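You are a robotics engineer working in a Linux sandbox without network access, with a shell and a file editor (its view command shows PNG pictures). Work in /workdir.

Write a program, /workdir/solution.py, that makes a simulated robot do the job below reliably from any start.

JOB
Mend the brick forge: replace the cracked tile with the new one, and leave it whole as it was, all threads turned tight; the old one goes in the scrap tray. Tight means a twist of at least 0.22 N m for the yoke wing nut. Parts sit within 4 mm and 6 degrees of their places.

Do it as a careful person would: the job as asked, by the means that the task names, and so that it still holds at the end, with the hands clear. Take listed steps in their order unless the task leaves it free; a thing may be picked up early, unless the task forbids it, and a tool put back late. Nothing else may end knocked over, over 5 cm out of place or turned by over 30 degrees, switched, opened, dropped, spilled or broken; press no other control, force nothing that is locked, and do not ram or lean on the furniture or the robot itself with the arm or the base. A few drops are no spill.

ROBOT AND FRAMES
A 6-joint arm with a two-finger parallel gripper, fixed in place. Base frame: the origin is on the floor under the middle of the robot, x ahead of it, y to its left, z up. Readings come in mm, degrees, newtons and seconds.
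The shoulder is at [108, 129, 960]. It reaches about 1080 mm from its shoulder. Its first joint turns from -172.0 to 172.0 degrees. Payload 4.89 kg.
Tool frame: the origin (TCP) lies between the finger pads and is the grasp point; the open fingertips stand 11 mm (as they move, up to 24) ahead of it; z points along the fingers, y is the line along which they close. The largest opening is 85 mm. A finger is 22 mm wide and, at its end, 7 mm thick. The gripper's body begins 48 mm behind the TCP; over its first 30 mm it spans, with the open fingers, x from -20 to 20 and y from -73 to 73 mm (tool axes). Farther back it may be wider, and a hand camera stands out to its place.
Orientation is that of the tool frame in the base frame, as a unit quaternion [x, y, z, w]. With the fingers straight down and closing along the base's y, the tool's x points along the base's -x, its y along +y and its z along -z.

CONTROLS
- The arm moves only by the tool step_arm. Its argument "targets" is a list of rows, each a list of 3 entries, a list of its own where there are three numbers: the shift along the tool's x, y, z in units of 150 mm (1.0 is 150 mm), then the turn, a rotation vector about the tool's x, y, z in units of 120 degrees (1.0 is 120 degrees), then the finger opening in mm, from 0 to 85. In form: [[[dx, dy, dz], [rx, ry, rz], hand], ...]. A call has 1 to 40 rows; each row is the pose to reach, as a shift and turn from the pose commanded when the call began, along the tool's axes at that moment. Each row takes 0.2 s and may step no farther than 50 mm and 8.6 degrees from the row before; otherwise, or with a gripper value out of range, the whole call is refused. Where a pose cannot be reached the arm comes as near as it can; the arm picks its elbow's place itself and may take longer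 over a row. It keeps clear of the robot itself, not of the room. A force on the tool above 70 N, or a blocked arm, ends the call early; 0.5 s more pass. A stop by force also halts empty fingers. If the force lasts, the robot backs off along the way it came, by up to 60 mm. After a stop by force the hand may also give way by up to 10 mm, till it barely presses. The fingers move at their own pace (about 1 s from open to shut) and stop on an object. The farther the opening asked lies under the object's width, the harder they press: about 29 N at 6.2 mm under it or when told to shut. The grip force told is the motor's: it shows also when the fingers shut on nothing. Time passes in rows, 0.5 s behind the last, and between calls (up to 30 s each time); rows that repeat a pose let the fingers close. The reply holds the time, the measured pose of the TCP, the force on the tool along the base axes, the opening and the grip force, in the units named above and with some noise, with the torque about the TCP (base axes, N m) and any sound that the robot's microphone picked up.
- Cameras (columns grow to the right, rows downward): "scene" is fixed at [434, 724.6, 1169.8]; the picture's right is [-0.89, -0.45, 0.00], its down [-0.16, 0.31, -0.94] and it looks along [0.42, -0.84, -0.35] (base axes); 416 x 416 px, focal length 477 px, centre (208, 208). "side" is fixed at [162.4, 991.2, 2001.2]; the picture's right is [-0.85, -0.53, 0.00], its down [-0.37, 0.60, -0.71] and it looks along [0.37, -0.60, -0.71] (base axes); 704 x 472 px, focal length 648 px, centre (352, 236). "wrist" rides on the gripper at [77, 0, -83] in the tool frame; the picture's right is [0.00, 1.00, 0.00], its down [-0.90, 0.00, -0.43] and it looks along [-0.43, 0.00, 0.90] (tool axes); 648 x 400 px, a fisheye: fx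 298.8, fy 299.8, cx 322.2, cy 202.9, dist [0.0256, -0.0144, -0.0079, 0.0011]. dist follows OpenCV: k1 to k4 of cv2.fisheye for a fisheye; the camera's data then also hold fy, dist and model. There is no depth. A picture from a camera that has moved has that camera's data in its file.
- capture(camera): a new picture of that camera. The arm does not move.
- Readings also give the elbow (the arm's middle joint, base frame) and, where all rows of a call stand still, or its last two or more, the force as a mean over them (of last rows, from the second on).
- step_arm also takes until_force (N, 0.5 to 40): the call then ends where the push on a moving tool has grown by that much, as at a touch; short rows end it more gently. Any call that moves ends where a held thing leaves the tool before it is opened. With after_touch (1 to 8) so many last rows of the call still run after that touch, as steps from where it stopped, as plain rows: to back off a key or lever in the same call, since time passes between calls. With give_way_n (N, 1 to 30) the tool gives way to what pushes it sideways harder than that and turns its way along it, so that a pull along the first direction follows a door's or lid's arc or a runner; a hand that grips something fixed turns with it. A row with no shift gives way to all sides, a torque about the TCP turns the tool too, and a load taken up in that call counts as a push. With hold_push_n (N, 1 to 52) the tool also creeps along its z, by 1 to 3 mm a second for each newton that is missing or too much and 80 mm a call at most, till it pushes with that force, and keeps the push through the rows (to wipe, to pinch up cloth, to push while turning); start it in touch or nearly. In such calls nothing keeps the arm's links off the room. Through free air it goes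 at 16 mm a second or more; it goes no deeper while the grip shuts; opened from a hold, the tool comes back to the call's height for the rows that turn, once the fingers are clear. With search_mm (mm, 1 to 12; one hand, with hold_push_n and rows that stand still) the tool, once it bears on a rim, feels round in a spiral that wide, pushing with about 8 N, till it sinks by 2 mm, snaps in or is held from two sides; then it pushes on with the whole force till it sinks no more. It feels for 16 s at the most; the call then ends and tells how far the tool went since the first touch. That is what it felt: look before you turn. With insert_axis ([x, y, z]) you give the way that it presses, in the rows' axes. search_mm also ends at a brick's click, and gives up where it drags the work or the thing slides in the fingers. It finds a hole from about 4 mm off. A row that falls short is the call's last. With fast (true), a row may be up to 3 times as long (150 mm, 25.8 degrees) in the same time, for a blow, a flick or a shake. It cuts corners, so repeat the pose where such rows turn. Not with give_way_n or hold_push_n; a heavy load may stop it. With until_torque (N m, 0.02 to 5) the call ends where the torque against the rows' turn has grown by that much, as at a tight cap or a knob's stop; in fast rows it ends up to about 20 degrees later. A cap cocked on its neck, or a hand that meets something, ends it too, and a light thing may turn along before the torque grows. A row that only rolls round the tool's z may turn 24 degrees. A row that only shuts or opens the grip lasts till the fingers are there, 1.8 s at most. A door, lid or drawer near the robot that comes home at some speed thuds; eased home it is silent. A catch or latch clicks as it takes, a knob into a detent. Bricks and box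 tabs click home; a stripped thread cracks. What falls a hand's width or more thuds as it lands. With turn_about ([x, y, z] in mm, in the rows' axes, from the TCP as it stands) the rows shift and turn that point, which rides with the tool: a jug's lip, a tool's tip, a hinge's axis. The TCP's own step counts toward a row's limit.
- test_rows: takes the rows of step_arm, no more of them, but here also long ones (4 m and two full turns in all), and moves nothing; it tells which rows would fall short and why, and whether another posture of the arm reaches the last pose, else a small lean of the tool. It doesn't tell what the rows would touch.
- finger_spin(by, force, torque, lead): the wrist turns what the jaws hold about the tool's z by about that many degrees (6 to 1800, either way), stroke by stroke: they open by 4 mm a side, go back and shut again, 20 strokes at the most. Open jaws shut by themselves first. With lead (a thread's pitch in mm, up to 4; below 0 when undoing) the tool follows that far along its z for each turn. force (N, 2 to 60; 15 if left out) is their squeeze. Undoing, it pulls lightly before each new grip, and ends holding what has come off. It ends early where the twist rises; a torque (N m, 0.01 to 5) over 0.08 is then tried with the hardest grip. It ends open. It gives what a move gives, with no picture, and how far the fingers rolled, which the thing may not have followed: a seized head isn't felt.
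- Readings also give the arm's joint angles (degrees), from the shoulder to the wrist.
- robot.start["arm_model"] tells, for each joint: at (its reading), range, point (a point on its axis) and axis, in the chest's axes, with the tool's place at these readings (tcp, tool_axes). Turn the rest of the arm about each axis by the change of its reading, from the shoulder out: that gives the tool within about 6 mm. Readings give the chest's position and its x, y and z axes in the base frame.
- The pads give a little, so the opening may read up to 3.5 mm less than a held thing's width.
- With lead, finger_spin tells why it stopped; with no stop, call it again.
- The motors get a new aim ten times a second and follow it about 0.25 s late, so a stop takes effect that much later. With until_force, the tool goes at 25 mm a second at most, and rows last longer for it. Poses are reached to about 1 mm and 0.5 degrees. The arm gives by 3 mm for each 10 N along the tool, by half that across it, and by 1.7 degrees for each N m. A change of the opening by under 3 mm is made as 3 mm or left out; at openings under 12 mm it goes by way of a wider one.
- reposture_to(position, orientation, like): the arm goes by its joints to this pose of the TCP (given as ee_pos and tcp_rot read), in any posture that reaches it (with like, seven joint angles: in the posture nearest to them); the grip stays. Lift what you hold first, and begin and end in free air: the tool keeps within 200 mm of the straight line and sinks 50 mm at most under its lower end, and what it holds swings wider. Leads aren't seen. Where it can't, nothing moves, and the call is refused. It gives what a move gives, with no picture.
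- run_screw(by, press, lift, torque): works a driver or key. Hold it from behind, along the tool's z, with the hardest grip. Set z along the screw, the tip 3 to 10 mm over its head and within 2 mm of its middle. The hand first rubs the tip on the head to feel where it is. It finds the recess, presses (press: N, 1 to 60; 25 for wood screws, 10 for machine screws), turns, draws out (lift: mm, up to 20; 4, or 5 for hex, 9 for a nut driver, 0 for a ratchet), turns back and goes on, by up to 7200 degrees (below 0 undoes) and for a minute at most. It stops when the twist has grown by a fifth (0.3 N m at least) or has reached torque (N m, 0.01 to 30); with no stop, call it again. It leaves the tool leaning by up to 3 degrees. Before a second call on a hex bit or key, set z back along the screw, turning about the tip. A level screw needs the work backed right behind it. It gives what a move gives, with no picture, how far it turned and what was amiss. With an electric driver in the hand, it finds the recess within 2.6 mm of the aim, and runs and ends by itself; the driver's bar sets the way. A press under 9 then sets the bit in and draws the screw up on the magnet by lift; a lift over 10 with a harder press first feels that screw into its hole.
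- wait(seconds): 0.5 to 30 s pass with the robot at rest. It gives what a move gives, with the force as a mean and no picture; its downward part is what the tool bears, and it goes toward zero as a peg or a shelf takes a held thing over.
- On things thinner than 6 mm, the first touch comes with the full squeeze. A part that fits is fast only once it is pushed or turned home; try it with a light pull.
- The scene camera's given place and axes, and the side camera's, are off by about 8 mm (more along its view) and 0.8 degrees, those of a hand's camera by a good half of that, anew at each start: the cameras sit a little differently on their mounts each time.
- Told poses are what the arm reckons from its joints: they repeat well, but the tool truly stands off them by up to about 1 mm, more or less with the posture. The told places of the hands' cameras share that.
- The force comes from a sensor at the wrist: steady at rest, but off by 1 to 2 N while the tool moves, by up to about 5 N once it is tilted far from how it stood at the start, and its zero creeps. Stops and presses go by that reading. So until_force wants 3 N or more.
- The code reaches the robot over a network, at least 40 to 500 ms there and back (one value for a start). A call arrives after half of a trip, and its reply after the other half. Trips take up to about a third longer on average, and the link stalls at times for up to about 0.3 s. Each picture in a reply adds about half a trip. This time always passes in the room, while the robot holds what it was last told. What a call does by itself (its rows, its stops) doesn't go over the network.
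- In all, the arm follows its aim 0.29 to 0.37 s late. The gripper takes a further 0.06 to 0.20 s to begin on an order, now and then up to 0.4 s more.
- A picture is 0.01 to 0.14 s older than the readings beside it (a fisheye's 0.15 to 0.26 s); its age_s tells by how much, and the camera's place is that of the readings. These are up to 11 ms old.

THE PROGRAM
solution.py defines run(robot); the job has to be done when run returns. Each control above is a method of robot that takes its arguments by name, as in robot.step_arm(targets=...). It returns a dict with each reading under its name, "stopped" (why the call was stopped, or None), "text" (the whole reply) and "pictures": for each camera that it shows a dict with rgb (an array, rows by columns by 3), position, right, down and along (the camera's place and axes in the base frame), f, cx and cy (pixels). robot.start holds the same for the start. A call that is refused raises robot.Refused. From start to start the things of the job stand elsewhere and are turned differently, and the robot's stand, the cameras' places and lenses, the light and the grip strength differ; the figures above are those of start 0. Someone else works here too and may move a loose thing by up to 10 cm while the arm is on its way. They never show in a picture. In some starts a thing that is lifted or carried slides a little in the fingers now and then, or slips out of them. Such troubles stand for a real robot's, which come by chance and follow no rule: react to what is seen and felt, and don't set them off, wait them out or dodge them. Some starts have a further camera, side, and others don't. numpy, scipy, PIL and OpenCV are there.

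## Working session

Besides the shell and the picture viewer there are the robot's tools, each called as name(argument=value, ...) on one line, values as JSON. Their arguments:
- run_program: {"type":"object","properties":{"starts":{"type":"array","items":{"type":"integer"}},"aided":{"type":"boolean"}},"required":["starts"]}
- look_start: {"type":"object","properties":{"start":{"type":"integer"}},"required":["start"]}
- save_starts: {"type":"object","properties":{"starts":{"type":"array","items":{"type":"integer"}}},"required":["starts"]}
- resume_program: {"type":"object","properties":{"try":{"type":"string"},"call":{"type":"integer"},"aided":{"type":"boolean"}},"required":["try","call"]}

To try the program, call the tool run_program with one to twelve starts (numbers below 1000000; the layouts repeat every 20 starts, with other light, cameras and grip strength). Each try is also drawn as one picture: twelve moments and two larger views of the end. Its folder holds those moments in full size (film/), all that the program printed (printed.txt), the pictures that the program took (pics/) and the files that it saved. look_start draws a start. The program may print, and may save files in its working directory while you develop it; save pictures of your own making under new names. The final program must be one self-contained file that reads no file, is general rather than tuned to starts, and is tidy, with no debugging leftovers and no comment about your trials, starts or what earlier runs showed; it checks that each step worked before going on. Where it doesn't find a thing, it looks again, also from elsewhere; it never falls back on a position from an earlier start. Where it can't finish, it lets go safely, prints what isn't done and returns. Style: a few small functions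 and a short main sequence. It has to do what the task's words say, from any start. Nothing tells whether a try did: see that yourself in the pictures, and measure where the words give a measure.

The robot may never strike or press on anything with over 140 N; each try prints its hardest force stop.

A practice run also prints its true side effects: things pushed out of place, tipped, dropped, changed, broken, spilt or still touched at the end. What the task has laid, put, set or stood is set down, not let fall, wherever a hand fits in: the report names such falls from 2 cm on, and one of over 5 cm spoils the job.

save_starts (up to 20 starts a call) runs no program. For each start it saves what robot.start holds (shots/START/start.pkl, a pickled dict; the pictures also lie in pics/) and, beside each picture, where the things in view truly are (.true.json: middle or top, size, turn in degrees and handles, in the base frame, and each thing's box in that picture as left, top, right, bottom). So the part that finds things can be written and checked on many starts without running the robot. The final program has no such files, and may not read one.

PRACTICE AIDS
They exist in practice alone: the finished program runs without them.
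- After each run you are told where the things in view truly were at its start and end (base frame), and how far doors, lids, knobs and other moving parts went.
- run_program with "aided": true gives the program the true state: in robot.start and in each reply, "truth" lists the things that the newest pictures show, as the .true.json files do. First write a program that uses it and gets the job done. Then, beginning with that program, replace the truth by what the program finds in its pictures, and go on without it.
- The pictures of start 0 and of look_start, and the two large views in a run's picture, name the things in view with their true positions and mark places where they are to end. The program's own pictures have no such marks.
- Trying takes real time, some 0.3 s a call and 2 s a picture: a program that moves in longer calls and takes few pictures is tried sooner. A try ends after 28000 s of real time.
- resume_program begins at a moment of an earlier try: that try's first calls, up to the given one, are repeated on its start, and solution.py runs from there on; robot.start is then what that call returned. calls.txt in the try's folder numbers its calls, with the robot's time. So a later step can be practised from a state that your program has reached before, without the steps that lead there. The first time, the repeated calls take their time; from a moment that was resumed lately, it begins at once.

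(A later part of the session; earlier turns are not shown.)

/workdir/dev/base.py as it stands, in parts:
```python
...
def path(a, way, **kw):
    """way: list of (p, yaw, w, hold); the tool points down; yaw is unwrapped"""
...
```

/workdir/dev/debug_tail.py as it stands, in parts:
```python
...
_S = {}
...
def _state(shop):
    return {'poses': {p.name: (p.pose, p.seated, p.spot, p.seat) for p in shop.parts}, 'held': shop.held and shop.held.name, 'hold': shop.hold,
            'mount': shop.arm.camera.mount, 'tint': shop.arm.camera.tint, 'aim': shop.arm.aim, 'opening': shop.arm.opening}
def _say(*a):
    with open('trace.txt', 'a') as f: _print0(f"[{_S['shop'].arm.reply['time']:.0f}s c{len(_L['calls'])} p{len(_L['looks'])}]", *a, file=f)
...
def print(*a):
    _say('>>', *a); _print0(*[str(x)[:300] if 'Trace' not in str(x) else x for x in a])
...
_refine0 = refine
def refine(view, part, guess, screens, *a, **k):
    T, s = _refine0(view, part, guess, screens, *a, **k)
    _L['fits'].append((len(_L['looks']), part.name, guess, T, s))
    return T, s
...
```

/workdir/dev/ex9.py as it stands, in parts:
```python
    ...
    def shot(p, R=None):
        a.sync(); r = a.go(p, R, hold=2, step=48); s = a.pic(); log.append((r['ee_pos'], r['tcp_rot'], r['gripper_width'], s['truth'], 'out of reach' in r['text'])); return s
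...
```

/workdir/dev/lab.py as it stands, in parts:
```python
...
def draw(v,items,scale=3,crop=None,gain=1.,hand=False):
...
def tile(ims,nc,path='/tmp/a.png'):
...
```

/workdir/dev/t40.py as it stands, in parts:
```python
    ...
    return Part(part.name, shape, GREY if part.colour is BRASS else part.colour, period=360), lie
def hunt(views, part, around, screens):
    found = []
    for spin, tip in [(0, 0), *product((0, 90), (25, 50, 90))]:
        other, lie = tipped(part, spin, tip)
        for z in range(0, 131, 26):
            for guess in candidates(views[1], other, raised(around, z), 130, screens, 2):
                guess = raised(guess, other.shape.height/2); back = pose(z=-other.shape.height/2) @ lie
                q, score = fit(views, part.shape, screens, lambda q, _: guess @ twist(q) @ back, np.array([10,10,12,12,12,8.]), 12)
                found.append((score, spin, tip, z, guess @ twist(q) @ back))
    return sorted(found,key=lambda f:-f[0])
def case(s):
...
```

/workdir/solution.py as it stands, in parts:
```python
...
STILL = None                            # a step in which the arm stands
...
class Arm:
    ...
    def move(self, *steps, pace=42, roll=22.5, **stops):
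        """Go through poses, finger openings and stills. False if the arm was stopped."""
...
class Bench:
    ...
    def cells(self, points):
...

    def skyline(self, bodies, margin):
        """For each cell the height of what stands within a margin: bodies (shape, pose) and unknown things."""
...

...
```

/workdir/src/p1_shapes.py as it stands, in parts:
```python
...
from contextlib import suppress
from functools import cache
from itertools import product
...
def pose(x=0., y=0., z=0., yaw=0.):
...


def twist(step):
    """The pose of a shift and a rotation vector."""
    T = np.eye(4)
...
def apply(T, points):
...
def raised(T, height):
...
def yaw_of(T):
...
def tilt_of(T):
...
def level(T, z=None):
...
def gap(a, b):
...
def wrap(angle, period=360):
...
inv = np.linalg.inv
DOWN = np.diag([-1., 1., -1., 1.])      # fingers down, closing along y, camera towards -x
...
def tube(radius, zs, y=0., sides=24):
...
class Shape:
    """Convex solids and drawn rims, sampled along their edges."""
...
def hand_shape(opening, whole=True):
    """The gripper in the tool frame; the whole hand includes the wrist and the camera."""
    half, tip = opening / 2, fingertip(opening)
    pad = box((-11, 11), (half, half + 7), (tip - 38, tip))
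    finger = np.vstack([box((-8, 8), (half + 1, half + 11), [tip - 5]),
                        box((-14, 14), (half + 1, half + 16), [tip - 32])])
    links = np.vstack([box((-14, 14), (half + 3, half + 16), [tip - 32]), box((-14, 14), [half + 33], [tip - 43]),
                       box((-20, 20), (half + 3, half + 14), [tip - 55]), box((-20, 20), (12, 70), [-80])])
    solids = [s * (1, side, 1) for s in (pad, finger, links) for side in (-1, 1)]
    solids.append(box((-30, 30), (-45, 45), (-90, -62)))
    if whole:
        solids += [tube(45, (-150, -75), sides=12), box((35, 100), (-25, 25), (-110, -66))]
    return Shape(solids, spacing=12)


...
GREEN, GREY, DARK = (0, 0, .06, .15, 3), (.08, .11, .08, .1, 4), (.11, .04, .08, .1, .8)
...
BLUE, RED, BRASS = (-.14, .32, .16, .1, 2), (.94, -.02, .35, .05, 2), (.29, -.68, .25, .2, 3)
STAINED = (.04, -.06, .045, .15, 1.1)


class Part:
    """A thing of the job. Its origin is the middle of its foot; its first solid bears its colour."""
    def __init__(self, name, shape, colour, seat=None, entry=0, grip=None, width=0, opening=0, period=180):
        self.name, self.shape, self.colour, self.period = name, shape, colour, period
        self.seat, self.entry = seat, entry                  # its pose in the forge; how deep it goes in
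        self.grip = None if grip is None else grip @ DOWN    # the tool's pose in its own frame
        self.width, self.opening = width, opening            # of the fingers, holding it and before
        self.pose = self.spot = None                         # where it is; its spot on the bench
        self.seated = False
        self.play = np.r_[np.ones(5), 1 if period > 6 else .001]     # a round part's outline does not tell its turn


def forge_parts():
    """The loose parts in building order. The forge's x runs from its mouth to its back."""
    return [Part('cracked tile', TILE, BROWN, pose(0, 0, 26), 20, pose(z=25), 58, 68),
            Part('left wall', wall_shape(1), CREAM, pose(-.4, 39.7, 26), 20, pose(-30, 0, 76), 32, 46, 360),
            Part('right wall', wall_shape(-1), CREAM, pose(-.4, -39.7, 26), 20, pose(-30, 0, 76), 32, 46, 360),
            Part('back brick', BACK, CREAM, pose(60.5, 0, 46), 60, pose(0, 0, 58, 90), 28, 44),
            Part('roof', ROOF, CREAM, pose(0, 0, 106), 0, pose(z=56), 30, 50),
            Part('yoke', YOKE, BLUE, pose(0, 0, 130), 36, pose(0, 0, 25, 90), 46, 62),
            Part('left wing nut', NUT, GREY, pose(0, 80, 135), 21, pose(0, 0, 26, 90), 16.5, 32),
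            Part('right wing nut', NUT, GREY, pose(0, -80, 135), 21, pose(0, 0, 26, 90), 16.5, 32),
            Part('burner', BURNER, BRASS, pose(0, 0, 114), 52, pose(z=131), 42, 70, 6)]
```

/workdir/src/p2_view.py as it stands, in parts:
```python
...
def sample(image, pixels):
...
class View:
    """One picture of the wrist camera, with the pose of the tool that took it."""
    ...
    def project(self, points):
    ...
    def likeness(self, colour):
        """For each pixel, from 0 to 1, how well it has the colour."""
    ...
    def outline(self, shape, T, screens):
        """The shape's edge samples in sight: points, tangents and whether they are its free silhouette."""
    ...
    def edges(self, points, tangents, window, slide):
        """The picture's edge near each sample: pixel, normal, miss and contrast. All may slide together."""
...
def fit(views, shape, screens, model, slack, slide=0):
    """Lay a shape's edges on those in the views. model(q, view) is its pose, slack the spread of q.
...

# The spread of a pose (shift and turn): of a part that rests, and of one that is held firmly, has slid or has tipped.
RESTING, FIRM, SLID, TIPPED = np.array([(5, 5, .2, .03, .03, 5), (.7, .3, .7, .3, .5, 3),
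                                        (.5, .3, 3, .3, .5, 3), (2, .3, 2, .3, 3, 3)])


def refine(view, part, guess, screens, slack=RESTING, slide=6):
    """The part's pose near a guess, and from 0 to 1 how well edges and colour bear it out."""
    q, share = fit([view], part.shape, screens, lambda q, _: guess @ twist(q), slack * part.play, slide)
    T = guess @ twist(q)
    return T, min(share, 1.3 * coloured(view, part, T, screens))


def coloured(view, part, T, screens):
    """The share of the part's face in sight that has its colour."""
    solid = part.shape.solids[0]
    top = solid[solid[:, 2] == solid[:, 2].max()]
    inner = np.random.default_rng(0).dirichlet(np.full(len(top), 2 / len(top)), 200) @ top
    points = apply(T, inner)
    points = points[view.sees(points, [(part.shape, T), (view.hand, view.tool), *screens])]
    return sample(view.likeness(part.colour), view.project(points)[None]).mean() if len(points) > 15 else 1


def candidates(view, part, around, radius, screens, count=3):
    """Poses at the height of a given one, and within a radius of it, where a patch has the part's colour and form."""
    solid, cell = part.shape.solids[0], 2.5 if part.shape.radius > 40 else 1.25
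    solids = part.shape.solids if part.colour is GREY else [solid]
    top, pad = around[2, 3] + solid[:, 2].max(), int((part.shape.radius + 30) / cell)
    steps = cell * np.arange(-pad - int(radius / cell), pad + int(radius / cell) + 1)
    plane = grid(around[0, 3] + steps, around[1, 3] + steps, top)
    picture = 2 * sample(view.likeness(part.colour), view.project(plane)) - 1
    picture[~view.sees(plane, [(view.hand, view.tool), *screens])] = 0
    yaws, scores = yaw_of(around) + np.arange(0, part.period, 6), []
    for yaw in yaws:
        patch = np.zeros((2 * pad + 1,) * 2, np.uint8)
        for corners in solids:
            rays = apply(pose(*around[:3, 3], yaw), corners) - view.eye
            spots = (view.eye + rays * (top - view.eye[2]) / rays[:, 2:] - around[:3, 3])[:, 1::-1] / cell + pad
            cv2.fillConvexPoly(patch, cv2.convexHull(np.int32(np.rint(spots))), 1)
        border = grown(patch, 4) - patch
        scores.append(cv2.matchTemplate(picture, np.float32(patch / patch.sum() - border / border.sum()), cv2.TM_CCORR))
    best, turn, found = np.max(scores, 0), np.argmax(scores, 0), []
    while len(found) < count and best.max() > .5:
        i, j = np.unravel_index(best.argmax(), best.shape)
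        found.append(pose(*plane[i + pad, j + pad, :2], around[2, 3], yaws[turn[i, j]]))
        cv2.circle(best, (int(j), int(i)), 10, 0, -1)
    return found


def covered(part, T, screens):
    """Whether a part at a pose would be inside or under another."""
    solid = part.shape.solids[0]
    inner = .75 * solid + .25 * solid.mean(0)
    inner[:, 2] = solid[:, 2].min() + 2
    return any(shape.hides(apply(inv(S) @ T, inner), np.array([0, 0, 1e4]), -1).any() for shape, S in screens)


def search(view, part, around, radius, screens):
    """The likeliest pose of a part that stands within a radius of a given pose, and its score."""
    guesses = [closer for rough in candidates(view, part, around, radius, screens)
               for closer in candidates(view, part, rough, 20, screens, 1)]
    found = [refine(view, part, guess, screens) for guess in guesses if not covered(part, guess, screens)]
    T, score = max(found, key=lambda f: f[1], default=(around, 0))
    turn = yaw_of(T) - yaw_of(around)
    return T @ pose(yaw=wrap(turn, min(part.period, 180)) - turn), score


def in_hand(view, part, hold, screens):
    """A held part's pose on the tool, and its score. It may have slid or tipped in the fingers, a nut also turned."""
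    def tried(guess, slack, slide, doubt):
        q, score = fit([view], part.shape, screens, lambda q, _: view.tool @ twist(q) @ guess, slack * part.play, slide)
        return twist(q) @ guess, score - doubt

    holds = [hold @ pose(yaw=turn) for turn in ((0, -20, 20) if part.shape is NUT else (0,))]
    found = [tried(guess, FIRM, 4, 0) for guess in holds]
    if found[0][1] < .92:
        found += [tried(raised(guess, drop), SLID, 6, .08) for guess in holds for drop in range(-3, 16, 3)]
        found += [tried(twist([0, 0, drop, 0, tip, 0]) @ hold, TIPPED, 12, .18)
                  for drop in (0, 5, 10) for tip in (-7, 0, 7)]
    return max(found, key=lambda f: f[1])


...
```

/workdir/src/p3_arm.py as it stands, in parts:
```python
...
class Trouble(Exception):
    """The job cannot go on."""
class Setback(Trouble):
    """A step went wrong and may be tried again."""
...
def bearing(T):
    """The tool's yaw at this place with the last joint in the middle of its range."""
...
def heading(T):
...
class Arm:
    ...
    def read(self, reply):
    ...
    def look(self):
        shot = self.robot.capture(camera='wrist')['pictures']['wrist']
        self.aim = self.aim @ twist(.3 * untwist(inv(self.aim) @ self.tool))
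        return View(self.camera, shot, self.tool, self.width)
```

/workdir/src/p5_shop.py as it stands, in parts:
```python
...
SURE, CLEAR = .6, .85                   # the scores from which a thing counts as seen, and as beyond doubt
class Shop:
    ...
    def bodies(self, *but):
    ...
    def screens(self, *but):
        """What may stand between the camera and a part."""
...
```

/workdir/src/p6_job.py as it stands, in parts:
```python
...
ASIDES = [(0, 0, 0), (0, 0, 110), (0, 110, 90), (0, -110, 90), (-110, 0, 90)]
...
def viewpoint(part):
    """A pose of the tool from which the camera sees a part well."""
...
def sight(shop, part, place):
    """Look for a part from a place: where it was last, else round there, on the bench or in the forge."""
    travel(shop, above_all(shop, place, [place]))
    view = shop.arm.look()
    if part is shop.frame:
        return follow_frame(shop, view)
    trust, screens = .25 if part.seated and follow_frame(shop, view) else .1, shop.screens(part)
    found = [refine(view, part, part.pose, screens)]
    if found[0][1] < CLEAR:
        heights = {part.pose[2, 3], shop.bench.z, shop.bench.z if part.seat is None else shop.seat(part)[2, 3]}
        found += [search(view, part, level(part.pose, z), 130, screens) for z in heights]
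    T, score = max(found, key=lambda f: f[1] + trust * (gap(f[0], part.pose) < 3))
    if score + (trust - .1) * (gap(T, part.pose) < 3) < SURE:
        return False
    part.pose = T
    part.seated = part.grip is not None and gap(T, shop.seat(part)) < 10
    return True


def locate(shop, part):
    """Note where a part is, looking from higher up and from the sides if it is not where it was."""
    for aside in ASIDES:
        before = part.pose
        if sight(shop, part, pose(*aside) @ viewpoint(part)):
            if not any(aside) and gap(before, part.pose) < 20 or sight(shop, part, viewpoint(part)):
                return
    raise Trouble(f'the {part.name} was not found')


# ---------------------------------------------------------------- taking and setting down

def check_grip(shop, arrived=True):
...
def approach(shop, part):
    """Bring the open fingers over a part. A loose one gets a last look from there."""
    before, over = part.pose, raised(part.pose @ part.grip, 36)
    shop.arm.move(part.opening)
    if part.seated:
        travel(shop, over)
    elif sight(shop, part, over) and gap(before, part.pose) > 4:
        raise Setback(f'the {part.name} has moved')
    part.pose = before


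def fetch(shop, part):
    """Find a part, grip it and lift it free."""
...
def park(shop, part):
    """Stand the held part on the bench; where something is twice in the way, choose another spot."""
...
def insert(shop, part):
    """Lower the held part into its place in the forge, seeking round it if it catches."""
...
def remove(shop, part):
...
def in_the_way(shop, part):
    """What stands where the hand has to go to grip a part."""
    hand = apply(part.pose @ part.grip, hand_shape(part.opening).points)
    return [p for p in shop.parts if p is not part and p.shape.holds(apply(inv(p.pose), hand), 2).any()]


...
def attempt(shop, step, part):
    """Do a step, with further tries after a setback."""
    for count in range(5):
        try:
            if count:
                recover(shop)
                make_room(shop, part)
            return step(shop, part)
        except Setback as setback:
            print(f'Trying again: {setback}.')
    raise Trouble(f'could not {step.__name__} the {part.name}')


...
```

View /tmp/a.png

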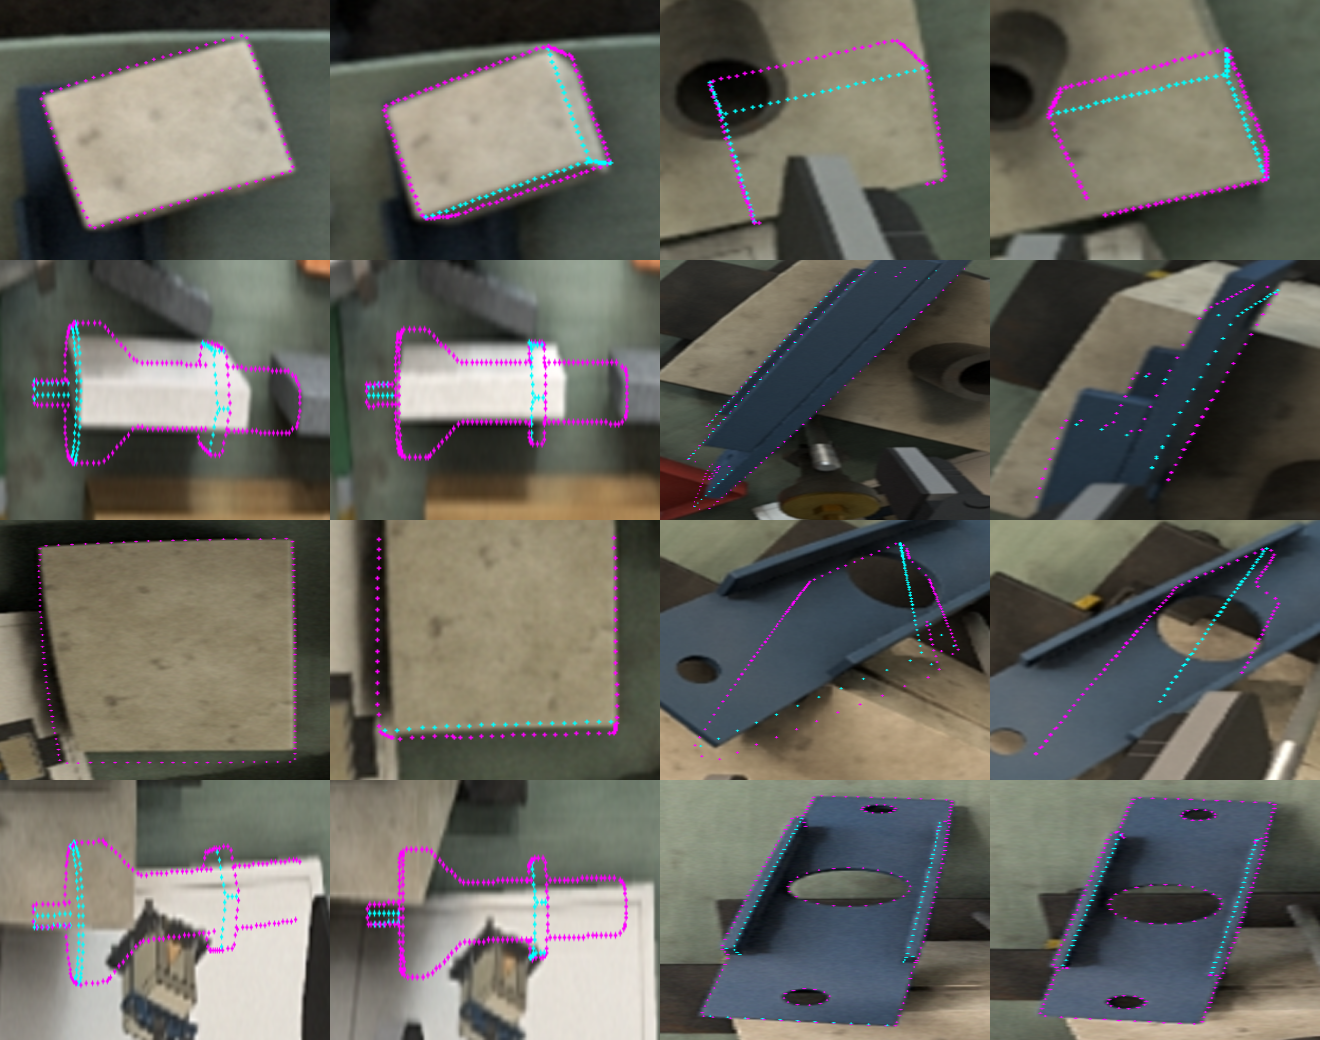

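```bash
cd /workdir && grep -n "^def \|^class \|^# ---" src/p5_shop.py src/p6_job.py | awk -F: '{printf "%s:%s ", $2, $3} END {print ""}' | cut -c1-2500; python3 - <<'EOF'
import sys; sys.path.insert(0,'/workdir/dev')
from t40 import *
shop,part,views=case(61)
T=pose(709,457,762,0)
for v in views[:3]:
    # hue of the lying burner along its axis
    d=np.array([np.cos(np.radians(108)),np.sin(np.radians(108)),0])
    P=np.array([709,457,762.])+np.arange(-70,71,14)[:,None]*d
    px=v.project(P)[None]
    print(np.c_[(sample(v.hue,px)[0]-shop.arm.camera.tint),sample(v.rgb,px)[0,:,1],sample(v.likeness(GREY),px)[0]].T)
EOF
```

```text
3:# ---------------------------------------------------------------- finding things 9:class Shop 44:def sight_forge(shop, x, y, radius) 54:def find_forge(shop, aside) 63:def calibrate(shop, forge, views) 83:def take_stock(shop, forge, views) 99:def survey(shop) 115:def choose_spot(shop, part, spots, near, margin) 123:def plan_spots(shop) 3:# ---------------------------------------------------------------- getting about and looking 8:def above_all(shop, T, path) 16:def travel(shop, goal) 27:def viewpoint(part) 33:def follow_frame(shop, view) 46:def sight(shop, part, place) 65:def locate(shop, part) 75:# ---------------------------------------------------------------- taking and setting down 77:def check_grip(shop, arrived=True) 94:def close_on(shop, part, grasp) 106:def approach(shop, part) 117:def fetch(shop, part) 136:def hover(shop, goal, height) 147:def lower(shop, goal, height=None) 161:def let_go(shop) 168:def stand(shop, part) 179:def park(shop, part) 191:def scrap(shop, part) 206:# ---------------------------------------------------------------- building up 208:def insert(shop, part) 234:def check_seat(shop, part) 241:# ----------------------------------------------------------------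 wing nuts 247:def rise(shop, nut) 252:def grip_nut(shop, nut, way) 267:def wind(shop, nut, angle, **stops) 285:def lifts(shop) 290:def unscrew(shop, nut) 300:def screw_on(shop, nut) 311:def tighten(shop, nut, torque) 323:# ---------------------------------------------------------------- the job 325:def remove(shop, part) 330:def install(shop, part) 341:def clamp(shop, yoke) 354:def set_aside(shop, part) 358:def recover(shop) 367:def in_the_way(shop, part) 373:def make_room(shop, part) 384:def attempt(shop, step, part) 397:def withdraw(shop) 409:def run(robot) 
[[  0.08   0.1    0.11   0.13   0.13   0.14   0.13   0.14   0.14   0.15   0.13]
 [  0.08   0.07   0.06   0.03   0.03   0.03   0.03   0.03   0.01   0.01  -0.02]
 [ 72.3   83.54  96.58 104.46  97.39 100.97 110.32 100.   100.57 114.86 226.28]
 [  0.98   0.9    0.84   0.37   0.34   0.29   0.3    0.27   0.19   0.18   0.09]]
[[  0.09   0.1    0.11   0.13   0.13   0.14   0.14   0.14   0.14   0.15   0.14]
 [  0.07   0.07   0.06   0.03   0.03   0.03   0.03   0.03   0.01   0.01  -0.12]
 [ 77.48  90.66 102.38 111.24  97.7  103.96 111.83  96.08  99.22 114.56 223.57]
 [  0.91   0.9    0.82   0.37   0.33   0.31   0.3    0.28   0.18   0.16   0.01]]
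[[  0.07   0.08   0.1    0.14   0.14   0.14   0.14   0.16   0.15   0.21   0.28]
 [  0.08   0.08   0.06   0.03   0.04   0.03   0.02   0.01   0.01  -0.17  -0.53]
 [ 80.42  86.09  82.29 121.49  81.79  93.43 100.33  86.44  87.89 114.   170.32]
 [  0.96   0.96   0.86   0.26   0.36   0.27   0.24   0.15   0.16   0.01   0.  ]]
```

```bash
cd /workdir && python3 - <<'EOF'
def sub(f,a,b):
    s=open(f).read(); assert s.count(a)==1,(f,a,s.count(a)); open(f,'w').write(s.replace(a,b))
sub('src/p1_shapes.py',"STAINED = (.04, -.06, .045, .15, 1.1)\n","STAINED, STEEL = (.04, -.06, .045, .15, 1.1), (.12, .05, .08, .2, 1.7)\n")
sub('src/p1_shapes.py',"tube(45, (-150, -75), sides=12)","tube(45, (-280, -75), sides=12)")
sub('src/p2_view.py',"part.shape.solids if part.colour is GREY else [solid]","part.shape.solids if part.colour in (GREY, STEEL) else [solid]")
sub('src/p1_shapes.py',"""     # a round part's outline does not tell its turn
""","""     # a round part's outline does not tell its turn

    def tipped(self, spin, tip):
        \"\"\"This part spun and then tipped towards x, as a part of its own, and the upright part's pose in that.\"\"\"
        lie = twist([0, 0, 0, 0, tip, 0]) @ pose(yaw=spin)
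        corners = apply(lie, self.shape.corners)
        lie[:3, 3] = -corners.min(0) - np.ptp(corners, axis=0) * (.5, .5, 0)
        solids = sorted(self.shape.solids, key=lambda solid: -np.ptp(solid, axis=0).max())
        shape = Shape([apply(lie, solid).round(9) for solid in solids], spacing=3)
        return Part(self.name, shape, STEEL if self.colour is BRASS else self.colour, period=360), lie
""")
sub('src/p2_view.py','''def in_hand(view, part, hold, screens):''','''def hunt(views, part, around, screens, tips):
    """Search several views for a part that lies tipped, at any height: the best score, tipped part, lie and pose."""
    def tried(tipped, lie, guess):
        q, score = fit(views, tipped.shape, screens, lambda q, _: guess @ twist(q), FALLEN, 12)
        T = guess @ twist(q)
        score = min(score, 1.3 * np.median([coloured(view, tipped, T, screens) for view in views]))
        return 0 if covered(tipped, T, screens) else score, tipped, lie, T

    stances = [part.tipped(spin, tip) for spin, tip in [(0, 0), *product((0, 90), tips)]]
    found = [tried(tipped, lie, guess) for tipped, lie in stances for z in range(0, 131, 22)
             for guess in candidates(views[1], tipped, raised(around, z), 170, screens)
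             if not covered(tipped, guess, screens)]
    for count in (12, 4):
        found = [tried(*f[1:]) for f in sorted(found, key=lambda f: -f[0])[:count]]
    return max(found, key=lambda f: f[0], default=(0, None, None, None))


def in_hand(view, part, hold, screens):''')
sub('src/p2_view.py','''# The spread of a pose (shift and turn): of a part that rests, and of one that is held firmly, has slid or has tipped.
RESTING, FIRM, SLID, TIPPED = np.array([(5, 5, .2, .03, .03, 5), (.7, .3, .7, .3, .5, 3),
                                        (.5, .3, 3, .3, .5, 3), (2, .3, 2, .3, 3, 3)])
''','''# The spread of a pose (shift and turn): of a part that rests or has fallen, and of one in the fingers.
RESTING, FALLEN = np.array([(5, 5, .2, .03, .03, 5), (10, 10, 12, 12, 12, 8)])
FIRM, SLID, TIPPED = np.array([(.7, .3, .7, .3, .5, 3), (.5, .3, 3, .3, .5, 3), (2, .3, 2, .3, 3, 3)])
''')
EOF
cd dev; cat > t41.py <<'EOF'
from t40 import case
from t34 import *
from multiprocessing import Pool
def one(s):
    shop,part,views=case(s); t=time.time()
    sc,tp,lie,T=hunt(views,part,level(part.pose,shop.bench.z),shop.screens(part),(25,50,90))
    print(s,f'{time.time()-t:.0f}s',round(sc,2),apply(T@lie,(0,0,part.shape.height/2)),round(tilt_of(T@lie)),round(tilt_of(T)),[round(float(coloured(v,tp,T,shop.screens(part))),2) for v in views],flush=True)
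    return [cv2.resize(draw(views[k],[(part.shape,T@lie)],2,True),(330,260)) for k in (0,2)]
if __name__=='__main__':
    with Pool(2) as p: ims=sum(p.map(one,list(map(int,sys.argv[1:])),1),[])
    tile(ims,4)
EOF
OMP_NUM_THREADS=1 timeout 570 python3 t41.py 123 60 61 63 65 66 68 73
```

```text
60 48s 0.84 [838.85 273.41 794.02] 0 0 [0.99, 0.99, 0.97, 0.98, 0.99]
123 45s 0.75 [ 643.72 -136.43  764.12] 100 20 [0.6, 0.58, 0.63, 0.52, 0.55]
63 12s 0.28 [779.71 -20.11 854.35] 54 10 [0.95, 0.93, 0.56, 0.26, 0.55]
61 38s 0.65 [709.82 456.78 761.21] 92 19 [0.96, 0.99, 0.97, 1.0, 0.96]
66 17s 0.31 [738.97 206.75 906.61] 92 2 [0.02, 0.79, 1.0, 1.0, 0.09]
65 32s 0.93 [885.01 -50.81 756.21] 92 2 [0.99, 0.99, 0.99, 0.99, 1.0]
73 16s 0.38 [781.77 169.31 827.94] 92 2 [0.79, 0.79, 0.8, 0.93, 0.42]
68 20s 0.35 [715.15  29.16 778.57] 75 16 [0.83, 0.84, 0.87, 0.81, 0.98]
```

View /tmp/a.png

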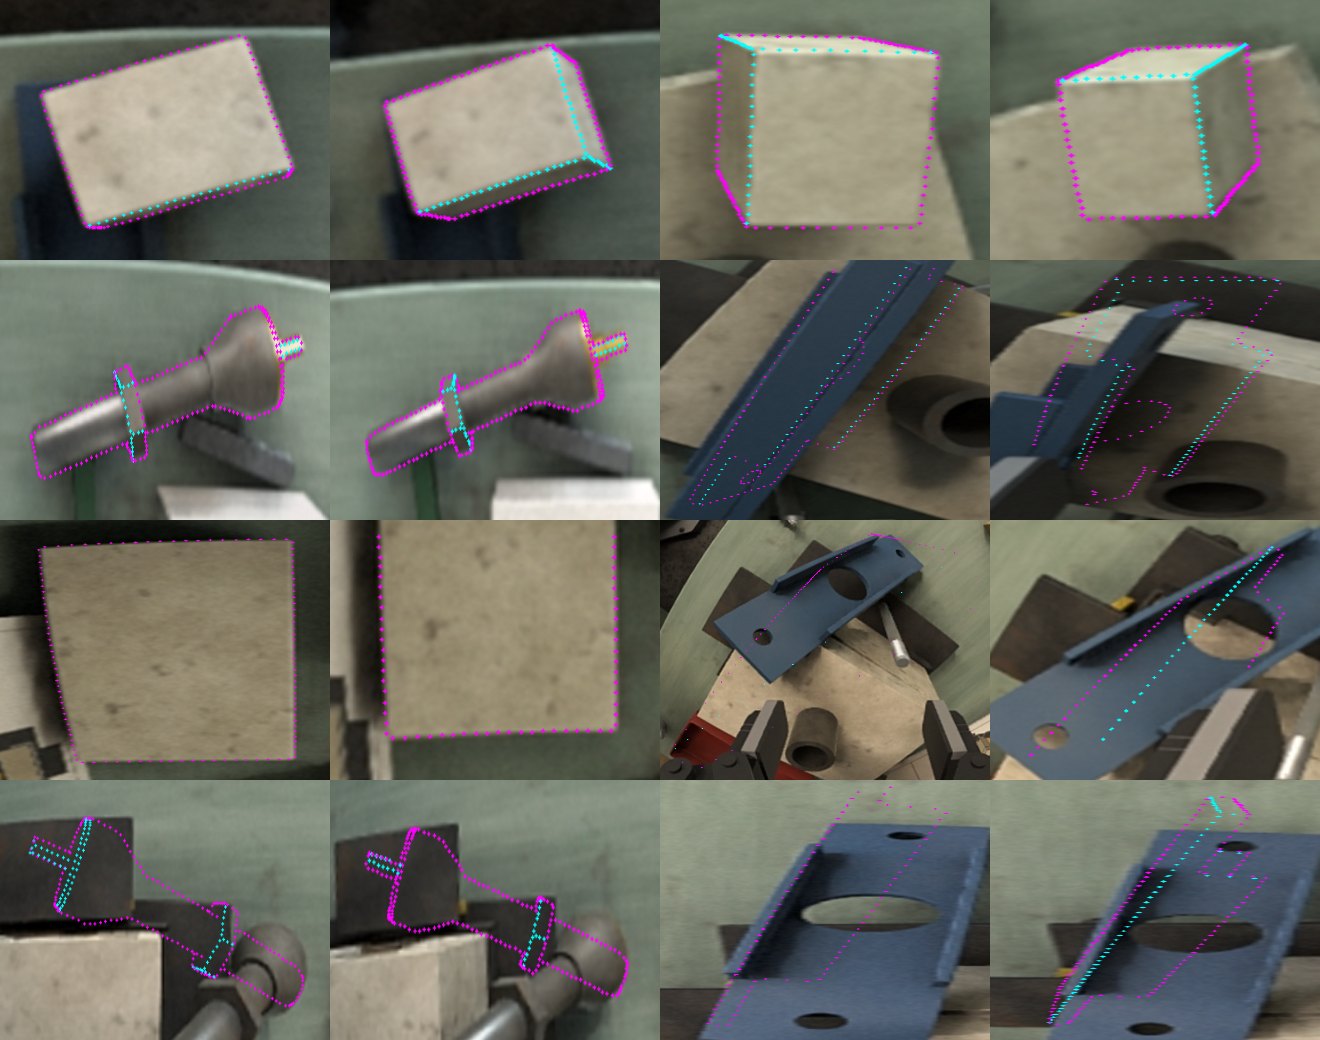

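```bash
cd /workdir && python3 - <<'EOF'
def sub(f,a,b):
    s=open(f).read(); assert s.count(a)==1,(f,a,s.count(a)); open(f,'w').write(s.replace(a,b))
sub('src/p2_view.py',"inner[:, 2] = solid[:, 2].min() + 2","inner[:, 2] = solid[:, 2] + 2")
sub('src/p2_view.py',"guess @ twist(q), FALLEN, 12)","guess @ twist(q), FALLEN * tipped.play, 12)")
sub('src/p1_shapes.py',"""        return Part(self.name, shape, STEEL if self.colour is BRASS else self.colour, period=360), lie
""","""        other = Part(self.name, shape, STEEL if self.colour is BRASS else self.colour, period=360)
        other.play[3:] = abs(lie[:3, :3]) @ self.play[3:]
        return other, lie
""")
EOF
cd dev; OMP_NUM_THREADS=1 timeout 570 python3 t41.py 61 66 73 63; cat > t42.py <<'EOF'
from t40 import case
from t34 import *
shop,part,views=case(61)
tp,lie=part.tipped(0,90); sc=shop.screens(part)
G=pose(709.8,456.8,740,yaw=108)
q,s=fit(views,tp.shape,sc,lambda q,_:G@twist(q),FALLEN*tp.play,12); T=G@twist(q); print(q,s)
ims=[]
for v in views:
    print(refine(v,tp,T,sc)[1],end=' ')
    p,t,sil=v.outline(tp.shape,T,sc); px,n,miss,con=v.edges(apply(T,p),t@T[:3,:3].T,1,0)
    im=cv2.resize(np.uint8(np.clip(v.shot['rgb']*1.3,0,255)),None,fx=6,fy=6,interpolation=cv2.INTER_CUBIC); P=v.project(apply(T,p))
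    for a,m,c,k in zip(P,miss,con,sil):
        if k: cv2.circle(im,tuple(np.round((a+.5)*6-.5).astype(int)),2,(0,255,0) if abs(m)<1 and c>.45 else (255,0,0) if abs(m)>=1 else (0,0,255),-1)
    x0,y0=(P.min(0)*6-30).astype(int); x1,y1=(P.max(0)*6+30).astype(int); ims.append(im[max(y0,0):y1,x0:x1])
tile([ims[0],ims[2]],1)
EOF
python3 t42.py
```

```text
66 20s 0.52 [750.4  209.89 810.57] 54 10 [0.96, 0.97, 0.83, 0.99, 1.0]
61 36s 0.64 [710.02 456.81 761.07] 92 2 [0.91, 0.94, 0.87, 0.97, 0.88]
73 19s 0.69 [791.35 155.03 815.63] 44 9 [0.44, 0.53, 0.14, 0.96, 0.74]
63 15s 0.32 [795.4  -68.61 898.78] 18 8 [0.05, 0.25, 0.36, 1.0, 0.28]
[-0.82 -0.14  0.15  0.    2.06 -0.42] 0.6510681586978637
0.5612244897959183 0.6700507614213198 0.6751269035532995 0.7046632124352331 0.66 
```

View /tmp/a.png

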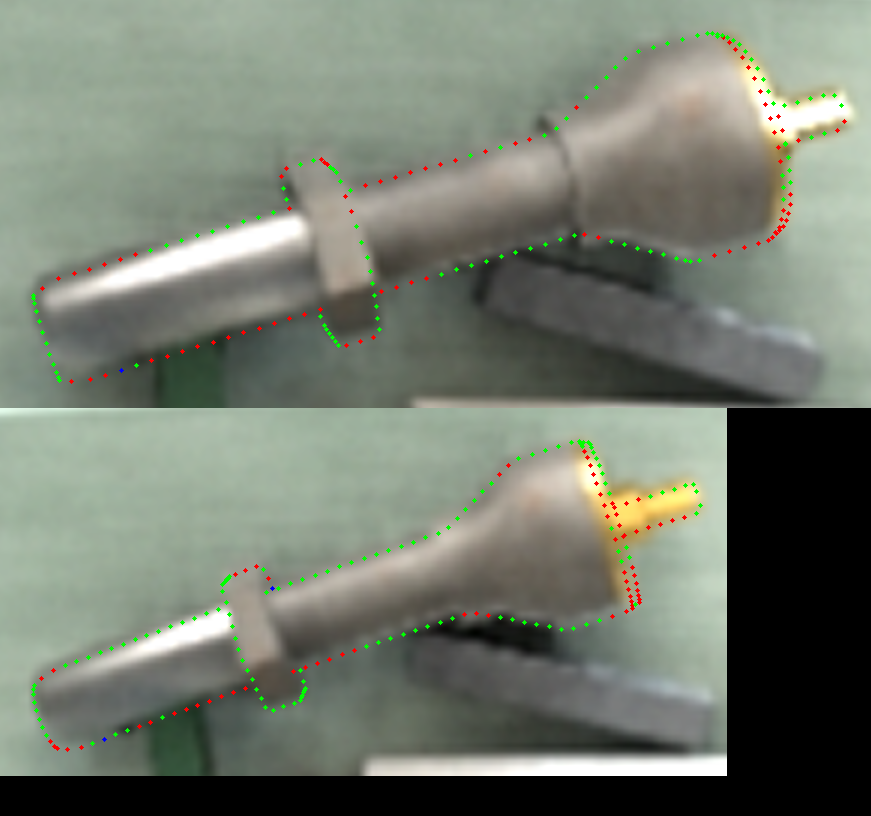

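```bash
cd /workdir && python3 - <<'EOF'
import re
def sub(f,a,b):
    s=open(f).read(); assert s.count(a)==1,(f,a,s.count(a)); open(f,'w').write(s.replace(a,b))
def cut(f,a,b,new):
    s=open(f).read(); i=s.index(a); j=s.index(b,i); open(f,'w').write(s[:i]+new+s[j:])
P1,P2,P5,P6=['src/'+n for n in ('p1_shapes.py','p2_view.py','p5_shop.py','p6_job.py')]
cut(P1,"    def tipped(self","\n\ndef forge_parts",'''    def tipped(self, spin, tip):
        """This part spun and then tipped towards x, as a part of its own. Its lie is the upright part's pose in it."""
        lie = twist([0, 0, 0, 0, tip, 0]) @ pose(yaw=spin)
        corners = apply(lie, self.shape.corners)
        lie[:3, 3] = -corners.min(0) - np.ptp(corners, axis=0) * (.5, .5, 0)
        solids = sorted(self.shape.solids, key=lambda solid: -np.ptp(solid, axis=0).max())
        shape = Shape([apply(lie, solid).round(9) for solid in solids], spacing=3)
        other = Part(self.name, shape, STEEL if self.colour is BRASS else self.colour, period=360)
        other.lie, other.play[3:] = lie, abs(lie[:3, :3]) @ self.play[3:]
        return other
''')
cut(P2,"def refine(","def coloured",'''def refine(views, part, guess, screens, slack=RESTING, slide=6):
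    """The part's pose near a guess, and from 0 to 1 how well edges and colour bear it out."""
    q, share = fit(views, part.shape, screens, lambda q, _: guess @ twist(q), slack * part.play, slide)
    T, shine = guess @ twist(q), .15 * (part.colour is STEEL)       # highlights spoil some edges of a bare tube
    return T, min(share + shine, 1.3 * np.median([coloured(view, part, T, screens) for view in views]))


''')
cut(P2,"def hunt(","def in_hand",'''def hunt(views, part, around, screens, tips):
    """Search several views for a part that lies askew or on its side: its pose, score and the part as it lies."""
    found = []
    for spin, tip in [(0, 0), *product((0, 90), tips)]:
        tipped = part.tipped(spin, tip)
        found += [(T, 0, tipped) if tip == 90 else (T @ tipped.lie, 0, part) for z in range(0, 131, 22)
                  for T in candidates(views[1], tipped, raised(around, z), 170, screens)]
    for count in (len(found), 12, 4):
        found = [(*refine(views, p, T, screens, FALLEN, 12), p) for T, _, p in found[:count]]
        found = sorted((f for f in found if not covered(f[2], f[0], screens)), key=lambda f: -f[1])
    return found[0] if found else (around, 0, part)


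''')
for f in (P2,P5,P6):
    s=open(f).read(); open(f,'w').write(s.replace('refine(view, ','refine([view], '))
sub(P2,"""    T, score = max(found, key=lambda f: f[1], default=(around, 0))
    turn = yaw_of(T) - yaw_of(around)
    return T @ pose(yaw=wrap(turn, min(part.period, 180)) - turn), score
""","""    T, score = max(found, key=lambda f: f[1], default=(around, 0))
    return aligned(part, T, yaw_of(around)), score
""")
sub(P2,"def search(view",'''def aligned(part, T, yaw):
    """Of the part's poses that look like this one, that which is turned nearest to a yaw."""
    turn = yaw_of(T) - yaw
    return T @ pose(yaw=wrap(turn, min(part.period, 180)) - turn)


def search(view''')
sub('src/p3_arm.py',"""        return View(self.camera, shot, self.tool, self.width)
""","""        self.view = View(self.camera, shot, self.tool, self.width)
        return self.view
""")
cut(P6,"def locate(","\n\n# ------",'''def locate(shop, part):
    """Note where a part is, looking from higher up and from the sides if it is not where it was."""
    views = []
    for aside in ASIDES:
        before = part.pose
        if sight(shop, part, pose(*aside) @ viewpoint(part)):
            if not any(aside) and gap(before, part.pose) < 20 or sight(shop, part, viewpoint(part)):
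                return
        views.append(shop.arm.view)
    find_fallen(shop, part, views)
    raise Setback(f'the {part.name} had fallen')
''')
sub(P6,"before, over = part.pose, raised(part.pose @ part.grip, 36)","before, over = part.pose, part.pose @ part.grip @ pose(z=-36)")
sub(P6,"# ---------------------------------------------------------------- building up",'''# ---------------------------------------------------------------- fallen parts

def find_fallen(shop, part, views):
    """Note the pose of a part that has landed askew. A slim one may lie on its side; it is stood up again."""
    tips = (25, 50, 90) if part in (shop.back, shop.burner) else (25, 50)
    T, score, found = hunt(views, part, level(part.pose, shop.bench.z), shop.screens(part), tips)
    if score < SURE or tilt_of(T) > 55 or part.seat is None or part is shop.frame:
        raise Trouble(f'the {part.name} was not found')
    part.seated = False
    if found is part:
        part.pose = aligned(part, T, yaw_of(part.pose))
    else:
        part.pose, found.pose = None, T
        T = stand_up(shop, part, found)
        part.pose = aligned(part, T, bearing(T) - heading(part.grip))


def stand_up(shop, part, lying):
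    """Lay a toppled part where there is room, grip it at a slant and tip it onto its foot. Returns its pose."""
    facing = 0 if abs(yaw_of(lying.pose) - bearing(lying.pose)) < 90 else 180
    plumb, slanted = [twist([9, 0, 29, 0, slant, 0]) @ pose(yaw=facing) @ DOWN for slant in (0, 40 if facing else 50)]
    lying.grip, lying.width = slanted, np.ptp(lying.shape.solids[0][:, 1])
    lying.opening = lying.width + 16
    risen = copy(part)
    risen.grip, risen.width, risen.opening = inv(lying.lie) @ slanted, lying.width, lying.opening
    shop.parts += [lying, risen]
    lying.spot, lying.grip = free_spot(shop, lying), plumb
    attempt(shop, remove, lying)
    lying.grip = slanted
    attempt(shop, fetch, lying)
    shop.parts.remove(lying)
    risen.spot, shop.held, shop.hold = free_spot(shop, risen), risen, shop.hold @ lying.lie
    park(shop, risen)
    shop.parts.remove(risen)
    return risen.pose


def free_spot(shop, part):
    """A spot towards the front of the bench, for a part that stays there only for a moment."""
    for margin in (24, 12, 4):
        spot = shop.bench.spot(part, shop.bodies(part), np.zeros((0, 3)), shop.frame.pose[:2, 3] - (300, 0), margin)
        if spot is not None:
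            return spot
    raise Trouble(f'there is no room to stand the {part.name} up')


# ---------------------------------------------------------------- building up''')
sub(P1,"from functools import cache","from copy import copy\nfrom functools import cache")
EOF
sed -i 's/def refine(view, part, guess, screens, \*a, \*\*k):/def refine(view, part, guess, screens, *a, **k):/' dev/debug_tail.py; ./build.sh; awk 'length>120' src/*.py; cd dev; cat > t41.py <<'EOF'
from t40 import case
from t34 import *
from multiprocessing import Pool
def one(s):
    shop,part,views=case(s); t=time.time()
    T,sc,p=hunt(views,part,level(part.pose,shop.bench.z),shop.screens(part),(25,50,90) if part in (shop.back,shop.burner) else (25,50))
    U=T if p is part else T@p.lie
    print(s,f'{time.time()-t:.0f}s',round(sc,2),p is part,apply(U,(0,0,part.shape.height/2)),round(tilt_of(U)),round(tilt_of(T)),flush=True)
    if p is not part:
        try:
            for facing in (0,180):
                p.grip=twist([9,0,29,0,40 if facing else 50,0])@pose(yaw=facing)@DOWN; p.opening=60; part.pose=None; p.pose=T
                S=free_spot(shop,p); r=copy(part); r.grip=inv(p.lie)@p.grip; r.opening=60; S2=free_spot(shop,r)
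                print('  ',facing,S[:2,3],round(heading(S@p.grip)),S2[:2,3],round(heading(S2@r.grip)),'forge',shop.frame.pose[:2,3])
        except Trouble as e: print(e)
if __name__=='__main__':
    with Pool(2) as p: p.map(one,list(map(int,sys.argv[1:])),1)
EOF
OMP_NUM_THREADS=1 timeout 570 python3 t41.py 123 60 61 63 65 66 68 73
```

```text
1287 solution.py
60 54s 0.84 True [838.83 273.42 794.  ] 0 0
123 53s 0.75 False [ 643.72 -136.44  764.12] 100 20
   0 [650.03  56.69] 90 [642.03  48.69] 0 forge [810.03 -15.31]
   180 [650.03  48.69] -90 [650.03  56.69] 45 forge [810.03 -15.31]
63 19s 0.29 True [795.42 -68.29 899.16] 18 18
61 39s 0.79 False [710.02 456.81 761.07] 92 2
65 22s 0.69 True [882.57 -50.4  772.07] 42 42
   0 [699.48  86.47] 90 [699.48  46.47] 0 forge [876.33  46.33]
   180 [699.48  86.47] -90 [699.48  46.47] -75 forge [876.33  46.33]
66 25s 0.75 True [745.53 198.59 826.48] 56 56
73 25s 0.92 True [791.36 155.04 815.64] 44 44
68 37s 0.5 False [710.51  -5.07 797.48] 97 7
   0 [597.89 -50.45] -90 [597.89 -42.45] 0 forge [789.43 -42.19]
   180 [597.89 -50.45] 90 [597.89 -42.45] 30 forge [789.43 -42.19]
```

```bash
cd /workdir && python3 - <<'EOF'
import re
def sub(f,a,b):
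    s=open(f).read(); assert s.count(a)==1,(f,a,s.count(a)); open(f,'w').write(s.replace(a,b))
def cut(f,a,b,new):
    s=open(f).read(); i=s.index(a); j=s.index(b,i); open(f,'w').write(s[:i]+new+s[j:])
P1,P2,P5,P6=['src/'+n for n in ('p1_shapes.py','p2_view.py','p5_shop.py','p6_job.py')]
sub(P2,"def hunt(views, part, around, screens, tips):","def hunt(views, part, around, screens):")
sub(P2,"product((0, 90), tips)","product((0, 90), (25, 50, 90))")
sub(P6,"part.seated = part.grip is not None and","part.seated = part.seat is not None and")
sub(P6,"""    find_fallen(shop, part, views)
    raise Setback(f'the {part.name} had fallen')
""","""    fallen = part in (shop.new_tile, *shop.stack) and find_fallen(shop, part, views)
    raise Setback(f'the {part.name} ' + ('had fallen' if fallen else 'was not found'))
""")
cut(P6,"def find_fallen(","def free_spot",'''def find_fallen(shop, part, views):
    """Note the pose of a part that has landed askew, and stand a slim one up that lies on its side. False if not."""
    T, score, found = hunt(views, part, level(part.pose, shop.bench.z), shop.screens(part))
    if score < SURE or tilt_of(T) > 60 or found is not part and part not in (shop.back, shop.burner):
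        return False
    part.seated = False
    if found is part:
        part.pose = aligned(part, T, yaw_of(part.pose))
        return True
    part.pose, found.pose = None, T
    shop.parts.append(found)
    try:
        stand_up(shop, part, found)
    finally:
        T = level(shop.parts.pop().pose, shop.bench.z)
        part.pose = aligned(part, T, bearing(T) - heading(part.grip))
    return True


def stand_up(shop, part, lying):
    """Lay a toppled part where there is room, grip it at a slant and tip it onto its foot."""
    facing = 0 if abs(yaw_of(lying.pose) - bearing(lying.pose)) < 90 else 180
    plumb, slanted = [twist([9, 0, 29, 0, slant, 0]) @ pose(yaw=facing) @ DOWN for slant in (0, 40 if facing else 50)]
    width = np.ptp(lying.shape.solids[0][:, 1])
    lying.grip, lying.width, lying.opening = slanted, width, width + 16
    lying.spot, lying.grip = free_spot(shop, lying), plumb
    remove(shop, lying)
    lying.grip = slanted
    fetch(shop, lying)
    risen = Part(part.name, part.shape, part.colour, width=width, opening=lying.opening, period=part.period)
    risen.grip, risen.pose = inv(lying.lie) @ slanted, lying.pose
    shop.parts[-1], shop.held, shop.hold = risen, risen, shop.hold @ lying.lie
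    risen.spot = free_spot(shop, risen)
    park(shop, risen)


''')
sub(P6,"for p in shop.parts if p is not part and p.shape.holds","for p in shop.parts if p is not part and p.shape.holds")
sub(P1,"from copy import copy\n","")
sub(P6,"for count in range(5):","for count in range(6):")
EOF
cat > dev/inject2.py <<'EOF'


# ---- injected topples (development only)
_stand2, _att2 = stand, attempt
def attempt(shop, step, part):
    if 'rng' not in _S: _S['rng'] = np.random.default_rng(int(shop.frame.pose[0, 3] * 1000))
    _S['topple'] = step.__name__ == 'remove' and part.name in TOPPLE
    _att2(shop, step, part)
    if step.__name__ == 'remove' and part.name == LAST: raise Trouble('test stop')
def stand(shop, part):
    if not _S.get('topple'): return _stand2(shop, part)
    _S['topple'] = False; rng = _S['rng']; tops = shop.bench.skyline(shop.bodies(), 10) + 500 * shop.bench.front
    L = part.shape.height + 25
    cost = [(np.count_nonzero(tops[shop.bench.cells(part.spot[:3, 3] + np.linspace(20, L, 12)[:, None] * (np.cos(a), np.sin(a), 0))]) + rng.random() * 1.5, a) for a in np.radians(np.arange(0, 360, 15))]
    a = min(cost)[1]; tip = 14 if part is shop.burner else 42
    goal = raised(twist([*part.spot[:3, 3], -np.sin(a) * tip, np.cos(a) * tip, 0]) @ pose(yaw=yaw_of(part.spot)), 25)
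    shop.arm.move(goal @ inv(shop.hold), STILL, STILL)
    shop.arm.move(85, STILL, raised(shop.arm.aim, 60), STILL, STILL)
    shop.held = None; part.pose = part.spot; _say('INJECT topple', part.name, np.degrees(a))
    raise Setback('injected')
_hunt2 = hunt
def hunt(*a):
    r = _hunt2(*a); _say('HUNT', r[0][:3, 3], round(yaw_of(r[0])), round(tilt_of(r[0])), round(r[1], 2), r[2] is a[1], r[2].shape.height); return r
EOF
sed -i "s/'poses': {p.name: (p.pose, p.seated, p.spot, p.seat) for p in shop.parts}/'poses': {p.name: (p.pose, p.seated, p.spot, p.seat) for p in shop.parts}/" dev/debug_tail.py
./build.sh; cat dev/inject2.py >> solution.py; echo "TOPPLE, LAST = ('burner',), 'burner'" >> solution.py; awk 'length>120' src/*.py; cat dev/tr.sh
```

```text
1287 solution.py
#!/bin/bash
# tr.sh RUN from count : trace lines without the long score lists
sed -E 's/ (frame|wall|nut|brick|roof|yoke|tile|burner|tray):0?([0-9.]+)/ \2/g; s/ +/ /g; s/-0\. /0 /g' /workdir/runs/$1/trace.txt | tail -n +$2 | head -$3 | cut -c1-${4:-150}
```

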